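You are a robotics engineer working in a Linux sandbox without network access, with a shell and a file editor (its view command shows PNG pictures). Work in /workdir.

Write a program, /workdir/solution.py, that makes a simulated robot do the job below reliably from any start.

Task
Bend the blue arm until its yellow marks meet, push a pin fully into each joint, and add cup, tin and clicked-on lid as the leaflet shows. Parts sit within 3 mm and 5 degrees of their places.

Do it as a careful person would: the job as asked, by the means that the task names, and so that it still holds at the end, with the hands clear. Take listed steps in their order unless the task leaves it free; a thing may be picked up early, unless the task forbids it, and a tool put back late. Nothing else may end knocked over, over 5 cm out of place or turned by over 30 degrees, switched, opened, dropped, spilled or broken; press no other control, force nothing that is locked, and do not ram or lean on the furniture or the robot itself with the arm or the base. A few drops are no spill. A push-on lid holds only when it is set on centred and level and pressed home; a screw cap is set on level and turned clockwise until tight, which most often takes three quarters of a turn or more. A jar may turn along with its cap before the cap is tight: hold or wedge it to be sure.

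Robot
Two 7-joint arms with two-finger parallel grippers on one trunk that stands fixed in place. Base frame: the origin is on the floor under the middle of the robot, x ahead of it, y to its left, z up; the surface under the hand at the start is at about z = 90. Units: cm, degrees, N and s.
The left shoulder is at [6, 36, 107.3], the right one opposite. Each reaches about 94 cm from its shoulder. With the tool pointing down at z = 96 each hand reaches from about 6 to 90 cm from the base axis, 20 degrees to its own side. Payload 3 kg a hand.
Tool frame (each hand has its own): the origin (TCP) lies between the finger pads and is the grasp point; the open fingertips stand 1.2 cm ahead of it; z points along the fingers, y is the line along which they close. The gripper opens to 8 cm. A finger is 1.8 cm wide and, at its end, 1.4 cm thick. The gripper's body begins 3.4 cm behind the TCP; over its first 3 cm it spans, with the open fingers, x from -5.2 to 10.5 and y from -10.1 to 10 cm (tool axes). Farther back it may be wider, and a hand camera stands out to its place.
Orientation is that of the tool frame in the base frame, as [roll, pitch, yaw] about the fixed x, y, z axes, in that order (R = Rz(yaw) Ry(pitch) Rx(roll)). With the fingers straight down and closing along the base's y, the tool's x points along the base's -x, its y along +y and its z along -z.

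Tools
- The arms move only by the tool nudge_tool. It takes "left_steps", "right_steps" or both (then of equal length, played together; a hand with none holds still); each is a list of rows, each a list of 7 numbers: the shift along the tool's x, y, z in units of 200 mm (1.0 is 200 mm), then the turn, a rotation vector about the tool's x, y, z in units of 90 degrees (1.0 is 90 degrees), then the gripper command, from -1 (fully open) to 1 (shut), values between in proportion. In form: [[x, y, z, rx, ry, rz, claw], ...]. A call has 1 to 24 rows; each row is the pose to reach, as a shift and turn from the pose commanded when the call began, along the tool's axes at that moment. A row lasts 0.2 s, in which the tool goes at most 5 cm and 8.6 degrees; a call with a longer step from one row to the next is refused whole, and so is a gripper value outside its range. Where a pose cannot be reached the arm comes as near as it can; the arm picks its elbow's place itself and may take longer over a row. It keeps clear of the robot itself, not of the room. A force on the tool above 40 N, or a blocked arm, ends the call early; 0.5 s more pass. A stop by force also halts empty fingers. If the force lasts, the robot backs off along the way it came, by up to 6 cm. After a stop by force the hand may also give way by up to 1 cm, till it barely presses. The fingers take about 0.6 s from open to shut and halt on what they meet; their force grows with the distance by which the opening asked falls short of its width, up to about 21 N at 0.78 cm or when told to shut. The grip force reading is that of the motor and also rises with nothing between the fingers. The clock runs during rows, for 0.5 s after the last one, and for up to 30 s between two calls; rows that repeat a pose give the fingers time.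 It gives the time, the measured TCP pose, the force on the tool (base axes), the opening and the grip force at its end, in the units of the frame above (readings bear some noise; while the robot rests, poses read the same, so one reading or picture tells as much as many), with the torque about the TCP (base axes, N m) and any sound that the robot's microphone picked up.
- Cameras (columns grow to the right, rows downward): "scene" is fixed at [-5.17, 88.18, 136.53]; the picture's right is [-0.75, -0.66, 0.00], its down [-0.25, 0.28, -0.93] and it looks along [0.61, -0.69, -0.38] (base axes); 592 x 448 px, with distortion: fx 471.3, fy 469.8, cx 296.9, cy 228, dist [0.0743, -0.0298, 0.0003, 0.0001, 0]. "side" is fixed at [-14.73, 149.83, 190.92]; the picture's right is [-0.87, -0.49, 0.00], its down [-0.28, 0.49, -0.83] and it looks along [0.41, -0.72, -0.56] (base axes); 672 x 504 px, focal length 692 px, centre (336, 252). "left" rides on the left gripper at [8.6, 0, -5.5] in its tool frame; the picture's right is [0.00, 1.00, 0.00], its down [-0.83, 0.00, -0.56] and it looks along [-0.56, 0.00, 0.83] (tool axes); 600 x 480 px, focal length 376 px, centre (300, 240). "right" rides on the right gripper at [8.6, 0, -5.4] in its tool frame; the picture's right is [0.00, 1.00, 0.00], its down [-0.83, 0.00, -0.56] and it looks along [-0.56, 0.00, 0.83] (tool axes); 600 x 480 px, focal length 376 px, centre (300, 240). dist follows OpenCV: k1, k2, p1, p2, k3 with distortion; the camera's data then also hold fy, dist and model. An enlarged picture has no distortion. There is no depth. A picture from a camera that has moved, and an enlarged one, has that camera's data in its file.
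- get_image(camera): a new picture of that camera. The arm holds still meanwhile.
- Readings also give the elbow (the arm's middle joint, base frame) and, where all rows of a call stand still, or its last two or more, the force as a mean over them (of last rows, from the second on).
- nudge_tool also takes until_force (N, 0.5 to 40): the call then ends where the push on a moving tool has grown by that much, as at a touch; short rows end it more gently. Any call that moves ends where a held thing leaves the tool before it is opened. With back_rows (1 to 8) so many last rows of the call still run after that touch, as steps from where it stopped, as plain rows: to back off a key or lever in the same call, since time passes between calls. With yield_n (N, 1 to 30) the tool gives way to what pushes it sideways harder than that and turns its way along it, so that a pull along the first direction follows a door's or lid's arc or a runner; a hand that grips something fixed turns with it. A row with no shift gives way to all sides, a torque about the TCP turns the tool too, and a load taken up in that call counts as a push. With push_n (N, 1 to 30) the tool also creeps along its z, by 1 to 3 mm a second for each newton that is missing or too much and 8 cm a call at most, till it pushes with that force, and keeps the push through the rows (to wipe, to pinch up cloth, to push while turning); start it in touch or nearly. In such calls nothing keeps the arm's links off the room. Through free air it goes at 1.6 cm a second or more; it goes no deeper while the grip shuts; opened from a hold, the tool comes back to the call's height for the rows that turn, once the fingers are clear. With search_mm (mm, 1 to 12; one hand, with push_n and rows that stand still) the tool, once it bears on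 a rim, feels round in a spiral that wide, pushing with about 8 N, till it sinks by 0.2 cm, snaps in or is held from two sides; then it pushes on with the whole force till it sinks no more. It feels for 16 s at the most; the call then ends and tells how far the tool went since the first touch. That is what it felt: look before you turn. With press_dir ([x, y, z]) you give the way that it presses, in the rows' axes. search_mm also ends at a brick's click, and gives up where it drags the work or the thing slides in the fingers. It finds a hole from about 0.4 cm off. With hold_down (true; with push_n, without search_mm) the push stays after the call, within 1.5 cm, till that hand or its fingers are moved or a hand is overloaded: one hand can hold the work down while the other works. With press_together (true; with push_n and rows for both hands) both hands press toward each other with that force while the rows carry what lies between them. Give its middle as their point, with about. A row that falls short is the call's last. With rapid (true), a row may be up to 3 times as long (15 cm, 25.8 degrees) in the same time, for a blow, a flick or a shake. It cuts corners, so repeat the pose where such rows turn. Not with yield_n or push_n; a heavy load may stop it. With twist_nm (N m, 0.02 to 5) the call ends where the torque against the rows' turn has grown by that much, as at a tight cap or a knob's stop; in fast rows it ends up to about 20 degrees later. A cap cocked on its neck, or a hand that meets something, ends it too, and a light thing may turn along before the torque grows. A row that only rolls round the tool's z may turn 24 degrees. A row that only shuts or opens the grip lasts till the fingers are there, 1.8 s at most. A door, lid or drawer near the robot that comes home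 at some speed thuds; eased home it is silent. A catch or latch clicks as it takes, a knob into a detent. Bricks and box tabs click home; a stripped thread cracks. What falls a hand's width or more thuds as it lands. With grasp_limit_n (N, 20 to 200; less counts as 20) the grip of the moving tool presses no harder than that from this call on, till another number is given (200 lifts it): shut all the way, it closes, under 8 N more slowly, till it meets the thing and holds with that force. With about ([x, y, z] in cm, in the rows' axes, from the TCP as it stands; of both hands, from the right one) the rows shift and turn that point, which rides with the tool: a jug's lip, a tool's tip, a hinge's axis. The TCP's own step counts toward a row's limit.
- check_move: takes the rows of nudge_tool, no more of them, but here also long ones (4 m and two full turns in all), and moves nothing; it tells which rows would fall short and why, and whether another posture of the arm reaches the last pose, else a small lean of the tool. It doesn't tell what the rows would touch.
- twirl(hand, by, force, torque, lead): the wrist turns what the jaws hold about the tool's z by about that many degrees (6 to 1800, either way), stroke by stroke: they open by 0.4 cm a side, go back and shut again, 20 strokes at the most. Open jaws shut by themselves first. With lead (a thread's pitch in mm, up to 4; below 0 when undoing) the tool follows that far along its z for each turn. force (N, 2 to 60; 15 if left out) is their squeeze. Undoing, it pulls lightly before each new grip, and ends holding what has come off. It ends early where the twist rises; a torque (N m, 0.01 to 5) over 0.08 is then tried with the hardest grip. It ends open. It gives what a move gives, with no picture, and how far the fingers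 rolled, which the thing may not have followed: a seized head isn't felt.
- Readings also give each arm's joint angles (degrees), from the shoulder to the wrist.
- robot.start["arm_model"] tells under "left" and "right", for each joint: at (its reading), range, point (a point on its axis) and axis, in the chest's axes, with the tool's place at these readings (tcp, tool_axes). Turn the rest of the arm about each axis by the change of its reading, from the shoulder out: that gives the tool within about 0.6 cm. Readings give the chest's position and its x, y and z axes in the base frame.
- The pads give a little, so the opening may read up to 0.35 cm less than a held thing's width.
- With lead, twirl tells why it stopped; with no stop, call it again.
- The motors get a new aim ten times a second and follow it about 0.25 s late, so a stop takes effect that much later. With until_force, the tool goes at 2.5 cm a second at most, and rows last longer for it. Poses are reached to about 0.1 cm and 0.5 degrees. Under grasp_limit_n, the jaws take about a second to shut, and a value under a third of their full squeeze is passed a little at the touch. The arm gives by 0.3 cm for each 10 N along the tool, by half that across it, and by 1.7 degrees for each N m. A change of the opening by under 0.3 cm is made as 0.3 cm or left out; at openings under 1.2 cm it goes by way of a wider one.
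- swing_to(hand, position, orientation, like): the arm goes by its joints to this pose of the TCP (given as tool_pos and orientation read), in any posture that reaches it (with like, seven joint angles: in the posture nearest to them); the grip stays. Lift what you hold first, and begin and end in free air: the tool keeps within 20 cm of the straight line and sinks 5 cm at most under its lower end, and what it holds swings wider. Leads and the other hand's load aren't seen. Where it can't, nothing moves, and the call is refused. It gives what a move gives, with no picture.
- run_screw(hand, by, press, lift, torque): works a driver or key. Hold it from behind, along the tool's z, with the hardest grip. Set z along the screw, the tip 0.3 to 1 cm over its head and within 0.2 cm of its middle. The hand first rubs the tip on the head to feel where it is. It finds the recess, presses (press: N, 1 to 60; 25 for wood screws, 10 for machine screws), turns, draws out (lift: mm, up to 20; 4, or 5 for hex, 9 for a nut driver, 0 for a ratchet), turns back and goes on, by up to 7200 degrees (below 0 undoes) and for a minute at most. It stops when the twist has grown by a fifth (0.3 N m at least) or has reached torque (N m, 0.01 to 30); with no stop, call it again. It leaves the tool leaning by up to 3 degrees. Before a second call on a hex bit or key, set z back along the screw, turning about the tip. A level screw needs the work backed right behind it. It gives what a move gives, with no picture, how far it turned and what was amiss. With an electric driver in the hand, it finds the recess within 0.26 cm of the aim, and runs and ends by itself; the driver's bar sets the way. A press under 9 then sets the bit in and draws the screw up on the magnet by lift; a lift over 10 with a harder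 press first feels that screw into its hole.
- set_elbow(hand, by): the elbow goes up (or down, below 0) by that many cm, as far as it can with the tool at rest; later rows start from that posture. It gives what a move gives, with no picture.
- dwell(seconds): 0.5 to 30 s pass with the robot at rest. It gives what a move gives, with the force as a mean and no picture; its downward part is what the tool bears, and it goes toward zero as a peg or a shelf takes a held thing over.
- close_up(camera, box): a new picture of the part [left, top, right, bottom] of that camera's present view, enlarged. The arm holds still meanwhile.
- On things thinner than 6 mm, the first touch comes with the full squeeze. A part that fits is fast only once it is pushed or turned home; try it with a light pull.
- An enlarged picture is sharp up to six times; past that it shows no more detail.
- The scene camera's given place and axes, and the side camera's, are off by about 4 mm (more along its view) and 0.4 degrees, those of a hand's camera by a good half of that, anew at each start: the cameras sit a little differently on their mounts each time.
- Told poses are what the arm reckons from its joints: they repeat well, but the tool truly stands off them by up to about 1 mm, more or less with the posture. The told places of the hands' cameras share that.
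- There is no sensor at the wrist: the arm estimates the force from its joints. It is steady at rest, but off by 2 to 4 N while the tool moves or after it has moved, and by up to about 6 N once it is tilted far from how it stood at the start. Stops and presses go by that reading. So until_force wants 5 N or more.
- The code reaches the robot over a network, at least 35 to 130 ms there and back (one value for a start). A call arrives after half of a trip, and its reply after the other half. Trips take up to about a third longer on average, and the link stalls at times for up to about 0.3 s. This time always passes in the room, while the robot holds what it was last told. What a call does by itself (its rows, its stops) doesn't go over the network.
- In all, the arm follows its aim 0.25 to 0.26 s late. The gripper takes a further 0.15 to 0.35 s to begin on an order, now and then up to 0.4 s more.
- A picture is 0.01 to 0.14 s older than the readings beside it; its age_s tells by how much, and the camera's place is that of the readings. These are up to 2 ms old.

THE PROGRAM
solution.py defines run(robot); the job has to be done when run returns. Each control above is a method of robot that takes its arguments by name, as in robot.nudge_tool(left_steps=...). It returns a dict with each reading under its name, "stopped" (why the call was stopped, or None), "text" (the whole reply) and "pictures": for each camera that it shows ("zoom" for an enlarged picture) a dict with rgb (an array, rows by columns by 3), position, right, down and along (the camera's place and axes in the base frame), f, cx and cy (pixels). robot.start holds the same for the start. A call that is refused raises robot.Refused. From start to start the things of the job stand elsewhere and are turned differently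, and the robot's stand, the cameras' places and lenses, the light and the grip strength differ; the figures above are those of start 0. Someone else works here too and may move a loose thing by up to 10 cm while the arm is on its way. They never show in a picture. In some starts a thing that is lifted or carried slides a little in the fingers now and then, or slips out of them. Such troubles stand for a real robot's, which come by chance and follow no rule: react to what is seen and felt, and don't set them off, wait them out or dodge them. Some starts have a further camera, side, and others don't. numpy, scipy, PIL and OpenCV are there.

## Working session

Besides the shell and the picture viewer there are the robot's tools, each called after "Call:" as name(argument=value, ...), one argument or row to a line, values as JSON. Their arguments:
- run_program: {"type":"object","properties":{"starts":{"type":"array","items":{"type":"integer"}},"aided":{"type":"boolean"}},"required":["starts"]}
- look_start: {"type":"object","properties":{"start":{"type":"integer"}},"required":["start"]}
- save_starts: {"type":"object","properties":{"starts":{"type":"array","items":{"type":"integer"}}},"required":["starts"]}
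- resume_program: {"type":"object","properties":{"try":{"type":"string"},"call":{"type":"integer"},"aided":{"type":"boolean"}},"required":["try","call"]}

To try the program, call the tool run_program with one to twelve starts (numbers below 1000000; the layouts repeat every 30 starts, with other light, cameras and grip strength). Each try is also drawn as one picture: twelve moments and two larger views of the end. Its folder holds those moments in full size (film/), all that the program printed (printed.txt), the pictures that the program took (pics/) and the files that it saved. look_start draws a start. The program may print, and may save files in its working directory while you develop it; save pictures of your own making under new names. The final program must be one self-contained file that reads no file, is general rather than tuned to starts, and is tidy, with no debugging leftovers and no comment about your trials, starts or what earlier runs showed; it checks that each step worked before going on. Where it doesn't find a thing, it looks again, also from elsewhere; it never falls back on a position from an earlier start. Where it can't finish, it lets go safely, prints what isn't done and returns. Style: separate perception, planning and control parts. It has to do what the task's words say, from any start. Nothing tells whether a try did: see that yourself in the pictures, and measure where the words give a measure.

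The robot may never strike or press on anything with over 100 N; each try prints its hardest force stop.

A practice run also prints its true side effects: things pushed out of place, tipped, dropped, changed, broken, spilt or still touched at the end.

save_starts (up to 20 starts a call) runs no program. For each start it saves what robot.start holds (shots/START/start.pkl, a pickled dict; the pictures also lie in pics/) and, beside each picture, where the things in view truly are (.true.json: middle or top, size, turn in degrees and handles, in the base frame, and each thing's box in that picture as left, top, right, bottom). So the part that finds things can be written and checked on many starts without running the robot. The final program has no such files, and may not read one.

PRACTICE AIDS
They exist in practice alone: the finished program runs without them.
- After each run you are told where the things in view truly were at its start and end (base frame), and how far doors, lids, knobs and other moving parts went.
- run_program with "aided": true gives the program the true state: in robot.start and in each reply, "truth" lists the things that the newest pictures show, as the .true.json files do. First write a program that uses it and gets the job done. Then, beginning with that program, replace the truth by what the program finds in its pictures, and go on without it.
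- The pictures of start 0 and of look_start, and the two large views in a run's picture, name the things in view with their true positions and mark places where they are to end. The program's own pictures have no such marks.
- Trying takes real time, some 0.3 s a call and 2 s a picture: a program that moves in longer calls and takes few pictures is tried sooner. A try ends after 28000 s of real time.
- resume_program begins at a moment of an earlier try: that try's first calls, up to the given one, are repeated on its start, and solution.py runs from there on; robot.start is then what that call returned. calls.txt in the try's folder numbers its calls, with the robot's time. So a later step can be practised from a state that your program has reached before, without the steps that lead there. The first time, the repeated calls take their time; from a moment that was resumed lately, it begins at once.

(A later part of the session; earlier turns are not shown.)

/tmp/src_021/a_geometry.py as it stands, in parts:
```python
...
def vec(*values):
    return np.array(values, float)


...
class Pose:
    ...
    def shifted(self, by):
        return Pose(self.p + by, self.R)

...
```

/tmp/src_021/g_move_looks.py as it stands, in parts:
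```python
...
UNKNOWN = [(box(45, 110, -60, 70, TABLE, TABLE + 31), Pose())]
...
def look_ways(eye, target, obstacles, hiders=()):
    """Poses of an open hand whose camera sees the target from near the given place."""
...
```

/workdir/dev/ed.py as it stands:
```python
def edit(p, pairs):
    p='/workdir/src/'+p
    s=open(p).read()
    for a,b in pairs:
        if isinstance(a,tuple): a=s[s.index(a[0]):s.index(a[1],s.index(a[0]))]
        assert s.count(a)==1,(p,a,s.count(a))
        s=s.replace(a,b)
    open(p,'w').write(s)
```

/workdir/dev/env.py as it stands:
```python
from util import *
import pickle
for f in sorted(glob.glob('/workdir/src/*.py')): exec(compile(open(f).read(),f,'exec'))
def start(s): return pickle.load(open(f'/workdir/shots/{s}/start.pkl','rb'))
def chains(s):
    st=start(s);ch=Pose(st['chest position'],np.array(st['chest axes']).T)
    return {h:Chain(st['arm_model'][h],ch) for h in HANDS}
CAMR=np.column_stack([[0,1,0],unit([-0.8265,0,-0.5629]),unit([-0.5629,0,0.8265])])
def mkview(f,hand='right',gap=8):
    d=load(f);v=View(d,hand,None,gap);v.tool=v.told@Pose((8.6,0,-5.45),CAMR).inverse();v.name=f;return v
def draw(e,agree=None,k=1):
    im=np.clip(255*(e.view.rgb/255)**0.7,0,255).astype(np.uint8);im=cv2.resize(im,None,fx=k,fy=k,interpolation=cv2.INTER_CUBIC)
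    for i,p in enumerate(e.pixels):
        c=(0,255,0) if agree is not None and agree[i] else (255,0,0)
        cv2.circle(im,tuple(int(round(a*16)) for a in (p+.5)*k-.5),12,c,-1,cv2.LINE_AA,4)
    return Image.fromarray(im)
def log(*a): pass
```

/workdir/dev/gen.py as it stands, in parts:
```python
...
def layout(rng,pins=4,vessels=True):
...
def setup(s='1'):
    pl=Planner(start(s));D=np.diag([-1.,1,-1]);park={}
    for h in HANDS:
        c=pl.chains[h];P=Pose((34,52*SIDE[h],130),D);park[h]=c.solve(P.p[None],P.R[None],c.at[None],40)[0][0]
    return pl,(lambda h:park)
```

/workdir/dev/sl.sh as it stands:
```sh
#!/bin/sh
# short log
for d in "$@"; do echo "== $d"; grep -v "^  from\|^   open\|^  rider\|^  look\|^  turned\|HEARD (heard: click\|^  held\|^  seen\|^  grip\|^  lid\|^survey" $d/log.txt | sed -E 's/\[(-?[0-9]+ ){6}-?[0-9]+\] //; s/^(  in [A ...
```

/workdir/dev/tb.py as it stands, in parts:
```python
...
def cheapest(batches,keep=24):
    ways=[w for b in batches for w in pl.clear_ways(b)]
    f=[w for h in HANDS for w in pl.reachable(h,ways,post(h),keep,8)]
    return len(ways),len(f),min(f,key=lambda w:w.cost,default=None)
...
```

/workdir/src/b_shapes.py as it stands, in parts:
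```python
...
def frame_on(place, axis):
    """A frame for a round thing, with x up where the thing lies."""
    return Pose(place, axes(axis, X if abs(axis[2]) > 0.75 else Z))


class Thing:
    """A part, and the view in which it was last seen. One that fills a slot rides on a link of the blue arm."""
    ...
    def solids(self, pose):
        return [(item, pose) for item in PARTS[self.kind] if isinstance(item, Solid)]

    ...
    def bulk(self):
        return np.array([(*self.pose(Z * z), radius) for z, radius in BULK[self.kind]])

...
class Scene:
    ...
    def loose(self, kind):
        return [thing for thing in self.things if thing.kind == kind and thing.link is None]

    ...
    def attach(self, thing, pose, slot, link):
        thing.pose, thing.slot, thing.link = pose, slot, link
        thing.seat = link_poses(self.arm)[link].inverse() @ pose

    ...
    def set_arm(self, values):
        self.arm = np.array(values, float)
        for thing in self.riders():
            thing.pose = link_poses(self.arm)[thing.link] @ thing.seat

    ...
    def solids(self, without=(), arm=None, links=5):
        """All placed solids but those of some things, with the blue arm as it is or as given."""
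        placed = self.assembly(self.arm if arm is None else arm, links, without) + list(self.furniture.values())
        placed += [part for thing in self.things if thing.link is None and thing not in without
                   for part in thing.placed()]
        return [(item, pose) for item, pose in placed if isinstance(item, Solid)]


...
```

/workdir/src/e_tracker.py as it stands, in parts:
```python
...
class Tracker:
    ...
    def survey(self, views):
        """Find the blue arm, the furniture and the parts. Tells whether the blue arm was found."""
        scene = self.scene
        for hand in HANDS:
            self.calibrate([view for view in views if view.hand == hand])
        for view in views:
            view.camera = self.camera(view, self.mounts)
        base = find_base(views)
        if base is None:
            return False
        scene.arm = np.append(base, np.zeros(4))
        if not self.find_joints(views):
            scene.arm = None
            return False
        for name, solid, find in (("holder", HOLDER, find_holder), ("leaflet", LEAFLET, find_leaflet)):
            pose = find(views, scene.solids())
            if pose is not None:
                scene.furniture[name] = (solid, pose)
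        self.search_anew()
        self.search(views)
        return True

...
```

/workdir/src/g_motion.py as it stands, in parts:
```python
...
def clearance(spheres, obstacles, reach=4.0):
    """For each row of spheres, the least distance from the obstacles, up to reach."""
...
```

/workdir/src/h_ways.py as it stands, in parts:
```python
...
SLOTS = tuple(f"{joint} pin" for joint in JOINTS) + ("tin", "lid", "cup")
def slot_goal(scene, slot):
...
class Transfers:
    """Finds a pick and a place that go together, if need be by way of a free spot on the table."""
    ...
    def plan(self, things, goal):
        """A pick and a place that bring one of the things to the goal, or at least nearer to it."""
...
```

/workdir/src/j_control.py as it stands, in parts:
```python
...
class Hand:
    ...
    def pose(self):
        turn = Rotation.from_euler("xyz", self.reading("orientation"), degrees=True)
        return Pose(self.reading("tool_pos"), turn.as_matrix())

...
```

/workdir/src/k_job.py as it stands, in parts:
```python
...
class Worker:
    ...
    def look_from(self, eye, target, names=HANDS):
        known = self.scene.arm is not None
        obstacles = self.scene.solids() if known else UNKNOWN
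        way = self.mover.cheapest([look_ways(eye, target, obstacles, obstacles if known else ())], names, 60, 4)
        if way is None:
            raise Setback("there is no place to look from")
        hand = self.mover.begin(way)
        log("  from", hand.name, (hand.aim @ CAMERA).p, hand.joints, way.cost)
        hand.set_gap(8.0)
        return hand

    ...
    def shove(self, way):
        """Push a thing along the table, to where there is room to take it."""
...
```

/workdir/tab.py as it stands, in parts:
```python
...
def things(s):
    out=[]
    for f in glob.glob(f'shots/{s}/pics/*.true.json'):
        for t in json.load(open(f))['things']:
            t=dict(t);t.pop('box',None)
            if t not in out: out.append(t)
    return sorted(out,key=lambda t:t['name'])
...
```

```bash
cd /workdir; cat src/g_motion.py
```

```text
# --------------------------------------------------------------------------
# Planning: keeping clear of things
# --------------------------------------------------------------------------

# The room that fingers, gripper and arm must keep, and what all of them keep more in a swing.
FINGER_ROOM, GRIPPER_ROOM, ARM_ROOM, SWING_ROOM = 0.12, 0.4, 1.2, 2.0
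JOINT_ROOM = 6.0


def balls(xs, ys, zs, radius):
    return np.array([(x, y, z, radius) for x in xs for y in ys for z in zs], float)


GRIPPER = np.vstack([
    balls((-1.55, 1.55), np.linspace(-9.7, 9.7, 15), (-3.9,), 0.5),
    balls((0,), np.linspace(-8.2, 8.2, 8), (-6.0, -8.6), 2.15),
    balls((-4.8, -3.3), (-1.25, 1.25), (-4.9, -6.35, -7.8), 0.45),
    [(x, y, -12.0, 1.3) for x, y in circle(3.2, n=10)],
    balls((-1.0, 1.0), (-7.4, -4.6, 4.6, 7.4), (-12.5,), 2.0), balls((0,), (-9.2, 9.2), (-11.3,), 1.4),
    [(0, 0, -9.0, 3.3), (0, 0, -14.5, 4.5), (8.9, 0, -6.6, 2.1), (6.0, 0, -8.0, 0.9), (4.2, 0, -8.8, 0.9)],
]) + (0, 0, 0, GRIPPER_ROOM)


def finger_balls(gap):
    """Points on both fingers, with the room that they need as radius."""
    sections = ((1.2, 0.41, (0, 0.7, 1.4)), (1.06, 0.75, (0, 0.7, 1.4)), (0.6, 0.88, (0, 1.4)),
                (-0.55, 0.88, (0, 1.45)), (-1.5, 1.0, (0.8, 2.1)), (-2.4, 1.05, (1.0, 2.6)), (-3.4, 1.05, (2.6,)))
    return np.vstack([balls((-half, half), [side * (gap / 2 + y) for y in ys for side in (1, -1)], (z,), FINGER_ROOM)
                      for z, half, ys in sections])


def carried(spheres, places, turns):
    """Spheres of shape (m, 4) or (n, m, 4), put into each of n frames."""
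    centres = spheres[..., :3] @ turns.transpose(0, 2, 1) + places[:, None]
    return np.concatenate([centres, np.broadcast_to(spheres[..., 3:], centres.shape[:2] + (1,))], -1)


def clearance(spheres, obstacles, reach=4.0):
    """For each row of spheres, the least distance from the obstacles, up to reach."""
    centres, radii = spheres[..., :3].reshape(-1, 3), spheres[..., 3].reshape(-1)
    x, y, z = np.ascontiguousarray(centres.T)
    pad = radii + reach
    least = np.full(len(centres), reach)
    for solid, pose in obstacles:
        corners = pose(solid.corners)
        low, high = corners.min(0), corners.max(0)
        near = np.flatnonzero((z - pad < high[2]) & (y - pad < high[1]) & (y + pad > low[1])
                              & (x - pad < high[0]) & (x + pad > low[0]))
        if len(near):
            apart = solid.clearance((centres[near] - pose.p) @ pose.R) - radii[near]
            least[near] = np.minimum(least[near], apart)
    return least.reshape(spheres.shape[:-1]).min(-1)


def above(spheres, height):
    return (spheres[..., 2] - spheres[..., 3]).min(-1) - height


def apart(a, b):
    """The least distance between two sets of spheres, row by row."""
    between = np.linalg.norm(a[..., :, None, :3] - b[..., None, :, :3], axis=-1)
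    return (between - a[..., :, None, 3] - b[..., None, :, 3]).min((-1, -2))


class Body:
    """Spheres that cover one of the robot's arms."""

    def __init__(self, chain):
        self.chain = chain
        shoulder, upper, elbow, wrist = chain.points[1:5]
        mirror = np.sign(chain.axes[4] @ (wrist - elbow))
        ahead, side, tool = mirror * chain.axes[4], mirror * chain.axes[5], chain.home
        motor = tool(Z * -20.7)
        near = [(0, shoulder - 12 * Z, 7), (0, shoulder - 24 * Z, 9), (1, shoulder - 6 * chain.axes[1], 7),
                (1, shoulder + 6 * chain.axes[1], 7)]
        near += [(2, shoulder + (upper - shoulder) * share, 6.5) for share in (0.3, 0.55, 0.8)]
        middle = [(2, elbow + chain.axes[3] * out, 6.3) for out in (-5, 5)]
        middle += [(4, wrist - ahead * back + side * out, radius)
                   for back, out, radius in ((30, 0, 6.2), (22, 1.5, 6.0), (15, 6, 4.3))]
        far = [(4, wrist - 8 * ahead + 8.5 * side, 4.0), (4, wrist + 8 * side, 5.8), (4, wrist + 3 * side, 5.4),
               (5, wrist - side, 4.8), (5, (wrist + motor) / 2 - tool.z, 5.4), (5, motor - 3.5 * tool.z, 5.0),
               (5, motor + tool.z, 4.8)]
        hand = [(6, tool(centre), radius) for centre, radius in (
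            ((0, 0, -1), 4.5), ((0, -7, -7), 4.5), ((0, 7, -7), 4.5), ((-1, 0, -8), 5), ((8.5, 0, -7), 2.6),
            ((0, -6.5, -12), 3.2), ((0, 6.5, -12), 3.2))]
        parts = near + middle + far + hand
        self.links = np.array([link for link, _, _ in parts])
        self.spheres = np.array([(*centre, radius) for _, centre, radius in parts])
        self.near, self.middle, self.far = np.cumsum([len(near), len(middle), len(far)])

    def at(self, q):
        """The spheres, the tool's places and the tool's axes for joint angles of shape (n, 7)."""
        R, p = self.chain.frames(q)
        spheres = np.tile(self.spheres, (len(q), 1, 1))
        spheres[..., :3] = np.einsum("nmab,mb->nma", R[:, self.links], self.spheres[:, :3]) + p[:, self.links]
        return spheres, p[:, 6] + R[:, 6] @ self.chain.home.p, R[:, 6] @ self.chain.home.R


class Step:
    """One pose of a way, with the fingers' gap, the load, and what is to be kept clear of there.

    The gripper and the arm keep clear of the obstacles and of the touched solids, the fingers of
    the obstacles only. The load's spheres are given in the tool's frame.
    """

    def __init__(self, pose, gap, obstacles, touched=(), load=None, room=0.0):
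        self.pose, self.gap, self.load, self.room = pose, gap, load, room
        self.obstacles, self.touched = obstacles, touched


class Way:
    """Steps for a hand to go through in straight lines. The first and last lie in free air."""

    def __init__(self, steps, cost, choice=None, group=None):
        self.steps, self.cost, self.choice, self.group = steps, cost, choice, group
        self.hand = self.joints = None

    @property
    def poses(self):
        return [step.pose for step in self.steps]

    def with_room(self, share, leeway=0.0):
        """This way, asking for only a share of the extra room that its ends keep, less some leeway."""
        for step in self.steps:
            step.room = share * step.room - leeway
        return self


class Planner:
    """Chooses among ways, and finds postures and swings for them."""

    def __init__(self, start):
        chest = Pose(start["chest position"], np.array(start["chest axes"], float).T)
        self.chains = {hand: Chain(start["arm_model"][hand], chest) for hand in HANDS}
        self.bodies = {hand: Body(self.chains[hand]) for hand in HANDS}
        self.stands = np.array([(*picture["position"], 8.0) for name, picture in start["pictures"].items()
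                                if name not in HANDS]).reshape(-1, 4)
        self.floor = TABLE
        self.random = np.random.default_rng(0)

    def hand_slack(self, steps):
        """For steps among the same obstacles: the room to spare, and that from the table."""
        places = np.array([step.pose.p for step in steps])
        turns = np.array([step.pose.R for step in steps])
        outlines = {gap: finger_balls(gap) for gap in {step.gap for step in steps}}
        fingers = np.array([outlines[step.gap] for step in steps])
        if steps[0].load is not None:
            fingers = np.concatenate([fingers, [step.load for step in steps]], 1)
        fingers, gripper = carried(fingers, places, turns), carried(GRIPPER, places, turns)
        first = steps[0]
        slack = np.minimum(clearance(fingers, first.obstacles),
                           clearance(gripper, list(first.obstacles) + list(first.touched)))
        slack = np.minimum(slack, above(gripper, self.floor))
        return slack - first.room, above(fingers, self.floor) - first.room

    def arm_slack(self, hand, q, postures, obstacles):
        """The room that the arm's links have to spare from the things, the table and the robot."""
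        body = self.bodies[hand]
        spheres = body.at(q)[0]
        links = spheres[:, body.near:body.far]
        other = np.vstack([self.bodies[OTHER[hand]].at(postures[OTHER[hand]][None])[0][0], self.stands])
        return np.min([clearance(links, obstacles, 6.0) - ARM_ROOM, above(links, self.floor) - ARM_ROOM,
                       links[..., 0].min(1) + 14, apart(spheres[:, body.near:], other) - 3,
                       apart(spheres[:, body.middle:], spheres[:, :body.near]) - 1,
                       apart(spheres[:, body.far:], spheres[:, body.near:body.middle]) + 1], 0)

    def clear_ways(self, ways):
        """The ways on which the hand touches nothing, made dearer the closer they pass."""
        least = np.full(len(ways), 1.5)
        left = np.arange(len(ways))
        for k in np.argsort([step.room for step in ways[0].steps], kind="stable") if ways else ():
            if len(left):
                slack, height = self.hand_slack([ways[i].steps[k] for i in left])
                least[left] = np.minimum(least[left], slack + ways[0].steps[k].room / 2)
                left = left[(slack > 0) & (height > 0)]
        for i in left:
            ways[i].cost += 1.5 * (1.5 - least[i]) ** 2
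        return [ways[i] for i in left]

    def track(self, hand, ways, q, postures, lenient=False):
        """What it costs the arm to go through each way from its posture q; inf where it cannot."""
        chain = self.chains[hand]
        least_room, least_slack, rounds = (JOINT_ROOM / 3, -ARM_ROOM / 3, 8) if lenient else (JOINT_ROOM, 0.0, 4)
        room, slack, bend = chain.room(q), np.full(len(q), 4.0), np.full(len(q), 20.0)
        for k, step in enumerate(ways[0].steps):
            live = np.flatnonzero((room > least_room) & (slack > least_slack))
            if len(live):
                poses = [ways[i].steps[k].pose for i in live]
                q[live], reached = chain.solve(np.array([pose.p for pose in poses]),
                                               np.array([pose.R for pose in poses]), q[live], rounds)
                room[live] = np.minimum(room[live], np.where(reached, chain.room(q[live]), 0))
                solids = list(step.obstacles) + list(step.touched)
                slack[live] = np.minimum(slack[live], self.arm_slack(hand, q[live], postures, solids) - step.room)
                bend[live] = np.minimum(bend[live], chain.wrist_bend(q[live]))
        cost = 3 * np.maximum(0, 1 - room / 30) ** 2 + 2 * (1 - slack / 4) ** 2 + 1.5 * (1 - bend / 20) ** 2
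        return np.where((room > least_room) & (slack > least_slack), cost, np.inf)

    def reachable(self, hand, ways, postures, keep=10, seeds=8):
        """Copies of the cheapest clear ways of each group that a hand can take, with a posture for each."""
        chain, now = self.chains[hand], postures[hand]
        groups = {}
        for way in sorted(ways, key=lambda way: way.cost):
            groups.setdefault(way.group, []).append(way)
        tried = [way for group in groups.values() for way in group[:keep] for _ in range(seeds)]
        if not tried:
            return []
        q = chain.at + self.random.normal(size=(len(tried), 7)) * (40, 20, 40, 20, 60, 30, 0)
        q[:, 6] = self.random.uniform(chain.low[6], chain.high[6], len(q))
        q[::seeds] = now
        q, reached = chain.solve(np.array([way.steps[0].pose.p for way in tried]),
                                 np.array([way.steps[0].pose.R for way in tried]),
                                 np.clip(q, chain.low + 5, chain.high - 5), 30)
        costs = self.track(hand, tried, q.copy(), postures) + 0.004 * np.linalg.norm(q - now, axis=1)
        costs = np.where(reached, costs, np.inf).reshape(-1, seeds)
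        found = []
        for row, best in enumerate(costs.argmin(1)):
            if np.isfinite(costs[row, best]):
                way = copy.copy(tried[row * seeds])
                way.hand, way.joints, way.cost = hand, q[row * seeds + best], way.cost + costs[row, best]
                found.append(way)
        return sorted(found, key=lambda way: way.cost)

    def still_open(self, hand, way, postures):
        """Whether a way can be taken from the posture that the arm has now, with less to spare than was planned."""
        log("   open", bool(self.clear_ways([copy.copy(way.with_room(0.0, 0.0))])), self.track(hand, [way], postures[hand][None].copy(), postures)[0])
        return bool(self.clear_ways([way.with_room(0.0, 0.08)])) and np.isfinite(
            self.track(hand, [way], postures[hand][None].copy(), postures, lenient=True)[0])

    def swing_slack(self, hand, q, postures, step):
        _, places, turns = self.bodies[hand].at(q)
        outline = [GRIPPER, finger_balls(step.gap)] + ([] if step.load is None else [step.load])
        spheres = carried(np.vstack(outline), places, turns)
        over_table = places[:, 0] - (-np.inf if step.load is None else AREA_X[0])
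        return np.min([clearance(spheres, step.obstacles), above(spheres, self.floor), over_table,
                       self.arm_slack(hand, q, postures, step.obstacles)], 0)

    def route(self, hand, goal, postures, step, roundabout=False):
        """Postures that lead to the goal by straight joint moves through free air, or None."""
        chain, start = self.chains[hand], postures[hand]
        ends = self.swing_slack(hand, np.array([start, goal]), postures, step)

        def free(a, b):
            q = np.linspace(a, b, 2 + int(np.abs(b - a).max() / 2.5))
            wanted = np.min([np.full(len(q), SWING_ROOM + 1.0)] + [
                slack - 0.4 + 0.04 * np.abs(q - end).max(1) for slack, end in zip(ends, (start, goal))], 0)
            return (self.swing_slack(hand, q, postures, step) > wanted).all()

        trees = [[[start]], [[goal]]]
        paths = [[start, goal]] if not roundabout and free(start, goal) else []
        for attempt in range(0 if paths else 500):
            if len(paths) >= 4 or (paths and attempt > 80):
                break
            centre = start + (goal - start) * self.random.uniform()
            via = np.clip(centre + self.random.normal(size=7) * min(45, 12 + 0.4 * attempt),
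                          chain.low + 10, chain.high - 10)
            if self.swing_slack(hand, via[None], postures, step)[0] > SWING_ROOM + 1.0:
                nearest = [min(tree, key=lambda path: np.linalg.norm(path[-1] - via)) for tree in trees]
                joined = [free(path[-1], via) for path in nearest]
                if all(joined):
                    paths.append(nearest[0] + [via] + nearest[1][::-1])
                elif any(joined):
                    trees[joined.index(True)].append(nearest[joined.index(True)] + [via])
        if not paths:
            return None
        path = min(paths, key=lambda path: np.linalg.norm(np.diff(path, axis=0), axis=1).sum())
        hops, i = [], 0
        while i < len(path) - 1:
            j = next(j for j in range(len(path) - 1, i, -1)
                     if j == i + 1 or (not roundabout and free(path[i], path[j])))
            hops, i = hops + self.hops(hand, path[i], path[j]), j
        return hops

    def hops(self, hand, a, b):
        """A joint move cut into pieces in which the tool neither strays nor sinks much."""
        places = self.bodies[hand].at(np.linspace(a, b, 13))[1]
        strays = np.linalg.norm(places - np.linspace(places[0], places[-1], 13), axis=1).max()
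        sinks = min(places[0, 2], places[-1, 2]) - places[:, 2].min()
        if strays < 13 and sinks < 3:
            return [b]
        return self.hops(hand, a, (a + b) / 2) + self.hops(hand, (a + b) / 2, b)
```

```bash
cd /workdir/dev; cat gen.py; cat tb.py | head -70
```

```text
from env import *
import time
os.chdir('/workdir')
def layout(rng,pins=4,vessels=True):
    sc=Scene();b=vec(rng.choice([58.5,63.5]),rng.choice([-1.5,3.5,8.5,13.5,18.5,23.5]),90)
    sc.arm=vec(*b,0,30,30,-60,45)
    sc.furniture['holder']=(HOLDER,Pose(b+vec(-3.5,22.5,0),spin(Z*90)))
    R=spin(Z*rng.uniform(-9,14));c=b+vec(rng.uniform(19,31),rng.uniform(15,30),0)
    sc.furniture['leaflet']=(LEAFLET,Pose(c-R@X*9.6,R))
    for k in ('tin','lid','cup') if vessels else ():
        while True:
            p=b+vec(rng.uniform(-25,10),rng.uniform(-58,-28),0)
            if p[1]>-59 and all(np.linalg.norm(p-t.pose.p)>8 for t in sc.things): break
        sc.things.append(Thing(k,frame_on(p,Z)))
    for i in range(pins): sc.things.append(rpin(rng,sc))
    return sc
def rpin(rng,sc,xr=(-26,12),yr=(-24,42)):
    while True:
        u=heading(rng.uniform(0,360));c=sc.arm[:3]+vec(rng.uniform(*xr),rng.uniform(*yr),0.8)
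        t=Thing('pin',frame_on(c-1.8*u,u))
        if clearance(t.bulk(),sc.solids())>0 and all(np.linalg.norm(c-o.middle)>5 for o in sc.things): return t
def setup(s='1'):
    pl=Planner(start(s));D=np.diag([-1.,1,-1]);park={}
    for h in HANDS:
        c=pl.chains[h];P=Pose((34,52*SIDE[h],130),D);park[h]=c.solve(P.p[None],P.R[None],c.at[None],40)[0][0]
    return pl,(lambda h:park)
from gen import *
pl,post=setup()
def cheapest(batches,keep=24):
    ways=[w for b in batches for w in pl.clear_ways(b)]
    f=[w for h in HANDS for w in pl.reachable(h,ways,post(h),keep,8)]
    return len(ways),len(f),min(f,key=lambda w:w.cost,default=None)
for seed in range(int(sys.argv[1]),int(sys.argv[2])):
    sc=layout(np.random.default_rng(seed));txt='';bad=False
    for j in range(4):
        n,m,w=cheapest([bend_ways(sc,j,g) for g in GRIPS[j]]);txt+=f' | {n},{m} '+('%.1f'%w.cost if w else 'NONE');bad|=w is None
        sc.set_arm(with_angle(sc.arm,j,0))
    tr=Transfers(pl,sc,post)
    for slot in ('tin','lid','cup'):
        t=sc.loose(slot)[0];g=slot_goal(sc,slot);F,U=tr.finals(t,g);d=tr.cheapest(tr.picks([t],U),F)
        txt+=f' | {slot} {len(F)} '+('%.1f'%(d[0].cost+d[1].cost) if d else 'none/%d'%len(tr.picks([t],HOLDS[slot])))
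        t.pose=g.pose;sc.attach(t,t.pose,slot,g.link)
        if slot=='lid':
            sc.set_arm(np.r_[sc.arm[:5],4,4,4])
            for j in (1,2,3):
                n,m,w=cheapest([bend_ways(sc,j,g) for g in GRIPS[j]]);txt+=f' | {n},{m} '+('%.1f'%w.cost if w else 'NONE');sc.set_arm(with_angle(sc.arm,j,0))
    print(seed,sc.arm[:2],txt,flush=True)
```

```bash
cd /workdir/dev; python3 - <<'E'
from ed import edit
edit('k_job.py',[('''        known = self.scene.arm is not None
        obstacles = self.scene.solids() if known else UNKNOWN
        way = self.mover.cheapest([look_ways(eye, target, obstacles, obstacles if known else ())], names, 60, 4)
''','''        scene = self.scene
        surroundings = (UNKNOWN, ()) if scene.arm is None else (scene.solids(), scene.solids(scene.things))
        way = self.mover.cheapest([look_ways(eye, target, *surroundings)], names, 60, 4)
''')])
E
cat > tv.py <<'E'
from gen import *
pl,post=setup()
for seed in range(int(sys.argv[1]),int(sys.argv[2])):
    rng=np.random.default_rng(seed);sc=layout(rng,0);sc.set_arm(np.r_[sc.arm[:4],0,0,0,0])
    for s in SLOTS[:4]:
        t=Thing('pin',slot_goal(sc,s).pose);sc.things.append(t);g=slot_goal(sc,s);sc.attach(t,g.pose,s,g.link)
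    slot=('tin','lid','cup')[seed%3];tr=Transfers(pl,sc,post)
    for s in ('tin','lid','cup')[:seed%3]:
        g=slot_goal(sc,s);sc.attach(sc.loose(s)[0],g.pose,s,g.link)
    t=sc.loose(slot)[0]
    while True:
        t.pose=frame_on(sc.arm[:3]+vec(rng.uniform(-10,14),rng.uniform(-30,-18),0),Z)
        if clearance(t.bulk(),sc.solids([t]))>0.5: break
    txt=f'{seed} {slot} base {sc.arm[:2]} rel {(t.pose.p-sc.arm[:3])[:2].round(1)}';t0=time.time()
    for k in range(6):
        pair=tr.plan([t],slot_goal(sc,slot))
        if pair is None:
            w=tr.shove(t)
            if w is None: txt+=' STUCK';break
            t.pose=t.pose.shifted(w.choice);txt+=f' shove{w.choice[:2].round(0)}'
        else:
            txt+=' %s %.1f+%.1f'%('in' if pair[1].goal.slot else 'table',pair[0].cost,pair[1].cost)
            if pair[1].goal.slot: break
            t.pose=pair[1].goal.pose
    print(txt,'%.0fs'%(time.time()-t0),flush=True)
E
(timeout 550 python3 tv.py 0 18 > /tmp/a.txt &  timeout 550 python3 tv.py 18 36 > /tmp/b.txt; wait); cat /tmp/a.txt /tmp/b.txt
```

```text
0 tin base [63.5 13.5] rel [ 10.6 -29.6] in 0.5+1.8 4s
1 lid base [58.5 13.5] rel [  8.1 -23.5] in 1.4+3.1 3s
2 cup base [63.5  3.5] rel [  3.5 -28.2] in 3.8+2.4 2s
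3 tin base [63.5 -1.5] rel [ -0.6 -23.8] in 3.5+1.9 2s
4 lid base [63.5 23.5] rel [ 11.7 -24.3] in 1.6+3.1 3s
5 cup base [63.5 18.5] rel [  5.7 -27.2] in 3.8+1.9 2s
6 tin base [58.5 13.5] rel [  9.8 -20.6] in 1.1+1.7 2s
7 lid base [63.5 13.5] rel [ -2.7 -26.7] in 2.1+2.9 2s
8 cup base [63.5  3.5] rel [ -4.2 -26.9] in 4.0+1.9 2s
9 tin base [58.5 23.5] rel [ -9.9 -20. ] in 1.1+1.8 3s
10 lid base [63.5 23.5] rel [  9.8 -25.9] in 1.5+3.1 3s
11 cup base [58.5 -1.5] rel [ -1.1 -23.9] shove[-11.   0.] in 4.0+2.0 11s
12 tin base [63.5  3.5] rel [ -9.9 -23.5] in 0.7+1.7 3s
13 lid base [63.5 23.5] rel [ -8.  -24.7] in 0.9+2.9 3s
14 cup base [58.5 18.5] rel [ -4.5 -22.2] in 4.7+2.3 2s
15 tin base [63.5 18.5] rel [ -0.6 -27.2] in 2.2+2.0 2s
16 lid base [63.5 13.5] rel [ -5.6 -21.7] in 4.7+3.0 3s
17 cup base [63.5 23.5] rel [ -3.9 -22.8] shove[  3. -10.] in 3.8+1.9 10s
18 tin base [63.5  8.5] rel [ -2.5 -21.2] shove[ 6. -9.] in 0.5+1.8 15s
19 lid base [63.5  8.5] rel [ -8.8 -28.9] in 0.5+2.9 3s
20 cup base [63.5  3.5] rel [  5.4 -26.8] in 3.9+2.5 1s
21 tin base [58.5 18.5] rel [ -5.3 -21.9] in 2.3+1.9 1s
22 lid base [63.5  8.5] rel [  4.6 -29.4] in 1.2+2.9 3s
23 cup base [58.5 18.5] rel [ -0.  -25.8] in 4.0+1.9 1s
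24 tin base [58.5  3.5] rel [  7.1 -25.1] in 0.9+1.7 2s
25 lid base [63.5 -1.5] rel [ -1.5 -20.6] STUCK 9s
26 cup base [63.5  8.5] rel [ 12.8 -28.1] in 3.8+2.2 2s
27 tin base [58.5 18.5] rel [ -0.3 -27.8] in 1.2+1.8 3s
28 lid base [63.5 23.5] rel [  9.6 -29.1] in 1.1+2.9 3s
29 cup base [63.5 -1.5] rel [ 13.6 -19.7] in 4.5+3.0 1s
30 tin base [58.5  3.5] rel [ -4.  -22.3] in 3.8+2.2 2s
31 lid base [63.5 23.5] rel [  6.9 -27.5] in 1.0+2.9 3s
32 cup base [63.5 -1.5] rel [ -0.2 -23.4] shove[-11.   0.] in 3.8+2.0 9s
33 tin base [63.5  8.5] rel [ -4.2 -29.4] in 0.6+1.8 3s
34 lid base [58.5 -1.5] rel [ 11.9 -28.6] in 0.9+2.9 3s
35 cup base [58.5  8.5] rel [  9.5 -28. ] in 3.8+2.1 1s
```

```bash
cd /workdir; sh dev/sl.sh runs/029_start34 | tail -4 | cut -c1-400; awk '/^place lid/{f=1} f' runs/029_start34/log.txt | grep "^  look\|^bend\|turned\|^pick\|^place" | cut -c1-150 | sed -E 's/\] [-0-9 ]+ \(\)/]/'
```

```text
pick pin [45.25 35.71 90.80] right 0.91 [-0.97 -0.00 0.26] 1.60 (0 0) place pin 2.18 (15 0 2.00) [60.68 9.73 106.75] in False 0.02 pressed True 0.15
pick tin [71.81 -8.76 90.00] right 0.44 [-0.00 -0.00 -1.00] 4.00 (165 0) place tin 1.60 (225 0 0.00) [62.72 3.23 101.15] in False 0.03
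pick lid [69.93 -26.46 90.00] right 0.36 [-0.00 -0.00 -1.00] 1.76 (165 0) place lid 2.81 (210 0 0.30) [62.75 3.08 107.27] in False -0.01 HEARD (heard: snap) bend 0 right bend 1 left bend 2 right bend 0 right bend 3 right bend 1 left repress wrist pin right (0 60) 0.35 pressed True 0.04 bend 2 right
pick cup [55.34 -14.77 90.00] right 3.83 [-0.66 -0.00 -0.75] 5.00 (240 1) place cup 2.36 (165 1 0.00) [57.85 10.07 90.69] in False 0.01
place lid [33 27 2 64 0 90 4] 2.81 (210 0 0.30) [62.75 3.08 107.27]
  look True [63.58 23.54 89.88 0.02 1.00 0.26 0.90 0.47] (1.10 0.20 0.90 0.40)
  look True [63.55 23.56 89.92 0.02 0.99 0.26 0.90 0.49] (1.10 0.20 0.90 0.40)
  look True [63.63 23.54 89.91 0.02 0.75 4.14 3.84 3.82] (0.90 4.20 3.90 3.70)
bend 0 right [23 16 0 99 72 61 76] 1.41 3
  look False [63.63 23.54 89.91 0.02 0.75 4.14 3.84 3.82] (0.90 4.20 3.90 3.70)
  turned -0.61 [-0.10 1.20 0.50] [0.02 0.00 -0.04]
  look True [63.63 23.54 89.93 0.02 0.47 4.05 3.65 3.76] (0.50 4.10 3.80 3.20)
bend 1 left [-3 8 -9 112 65 88 58] 0.95 2
  look True [63.61 23.49 89.92 0.01 0.49 4.02 3.67 3.80] (0.50 4.10 3.80 3.20)
  turned -3.94 [-8.40 -3.60 -1.50] [0.03 0.14 0.24]
  look True [63.63 23.54 89.93 0.01 0.47 -0.10 3.50 3.60] (0.70 -0.00 3.60 3.40)
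bend 2 right [21 16 4 96 64 58 83] 1.44 3
  look False [63.63 23.54 89.93 0.01 0.47 -0.10 3.50 3.60] (0.70 -0.00 3.60 3.40)
  turned -3.52 [-3.20 -0.20 -4.00] [0.00 -0.04 0.05]
  look True [63.65 23.53 89.93 0.01 0.73 -0.09 -0.09 3.35] (0.90 -0.00 0.00 3.10)
bend 0 right [26 16 -0 94 60 59 87] 1.49 3
  look False [63.65 23.53 89.93 0.01 0.73 -0.09 -0.09 3.35] (0.90 -0.00 0.00 3.10)
  turned -0.57 [-3.20 0.70 -0.50] [0.01 -0.04 -0.03]
  look True [63.66 23.55 89.92 0.01 0.43 -0.03 0.06 3.22] (0.60 0.00 0.20 3.00)
bend 3 right [9 24 -0 115 99 87 41] 4.60 4
  look True [63.53 23.63 90.03 0.02 0.52 -0.02 0.09 3.21] (0.60 0.00 0.20 3.00)
  turned -3.11 [-0.20 1.40 -2.60] [-0.02 0.01 0.02]
  look True [63.62 23.55 89.92 0.02 0.36 0.47 0.29 1.07] (0.40 0.50 0.20 1.00)
bend 1 left [-10 9 -4 112 66 90 56] 0.88 2
  look True [63.62 23.48 89.92 0.02 0.34 0.43 0.29 1.09] (0.40 0.50 0.20 1.00)
  turned -0.48 [-5.30 -3.50 -0.10] [-0.01 0.14 0.19]
  look True [63.65 23.56 89.93 0.02 0.58 0.10 0.42 1.10] (0.70 0.20 0.40 1.00)
  look True [63.62 23.57 90.07 0.03 0.64 0.07 0.37 1.07] (0.70 0.20 0.40 1.00)
  look False [63.62 23.57 90.07 0.03 0.64 0.07 0.37 1.07] (1.10 0.30 1.20 0.90)
bend 2 right [20 17 6 94 60 58 85] 2.41 3
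  look True [63.55 23.56 89.98 0.04 1.09 0.23 1.35 0.79] (1.10 0.30 1.20 0.90)
  turned -1.26 [-1.60 -1.20 -4.80] [-0.03 -0.06 0.03]
  look True [63.64 23.57 89.94 0.04 1.05 0.22 0.02 0.82] (1.10 0.20 -0.10 0.90)
pick cup [55.34 -14.77 90.00] right [30 -12 -10 144 61 27 -92] 3.83 [-0.66 -0.00 -0.75] 5.00 (240 1)
  look True [63.60 23.61 90.01 0.04 1.04 0.23 0.03 0.84] (1.10 0.20 -0.10 0.90)
  look False [63.60 23.61 90.01 0.04 1.04 0.23 0.03 0.84] (1.10 0.20 -0.10 0.90)
  look True [63.60 23.60 90.04 0.04 1.05 0.23 0.03 0.84] (1.10 0.20 -0.10 0.90)
place cup [107 40 -67 109 -0 34 67] 2.36 (165 1 0.00) [57.85 10.07 90.69]
  look True [63.57 23.53 89.99 0.04 0.97 0.22 -0.08 0.99] (1.10 0.20 -0.10 0.90)
  look True [63.62 23.56 90.00 0.04 0.98 0.22 -0.07 1.00] (1.10 0.20 -0.10 0.90)
  look True [63.62 23.58 89.94 0.04 1.02 0.19 -0.01 0.90] (1.10 0.20 -0.10 0.90)
```

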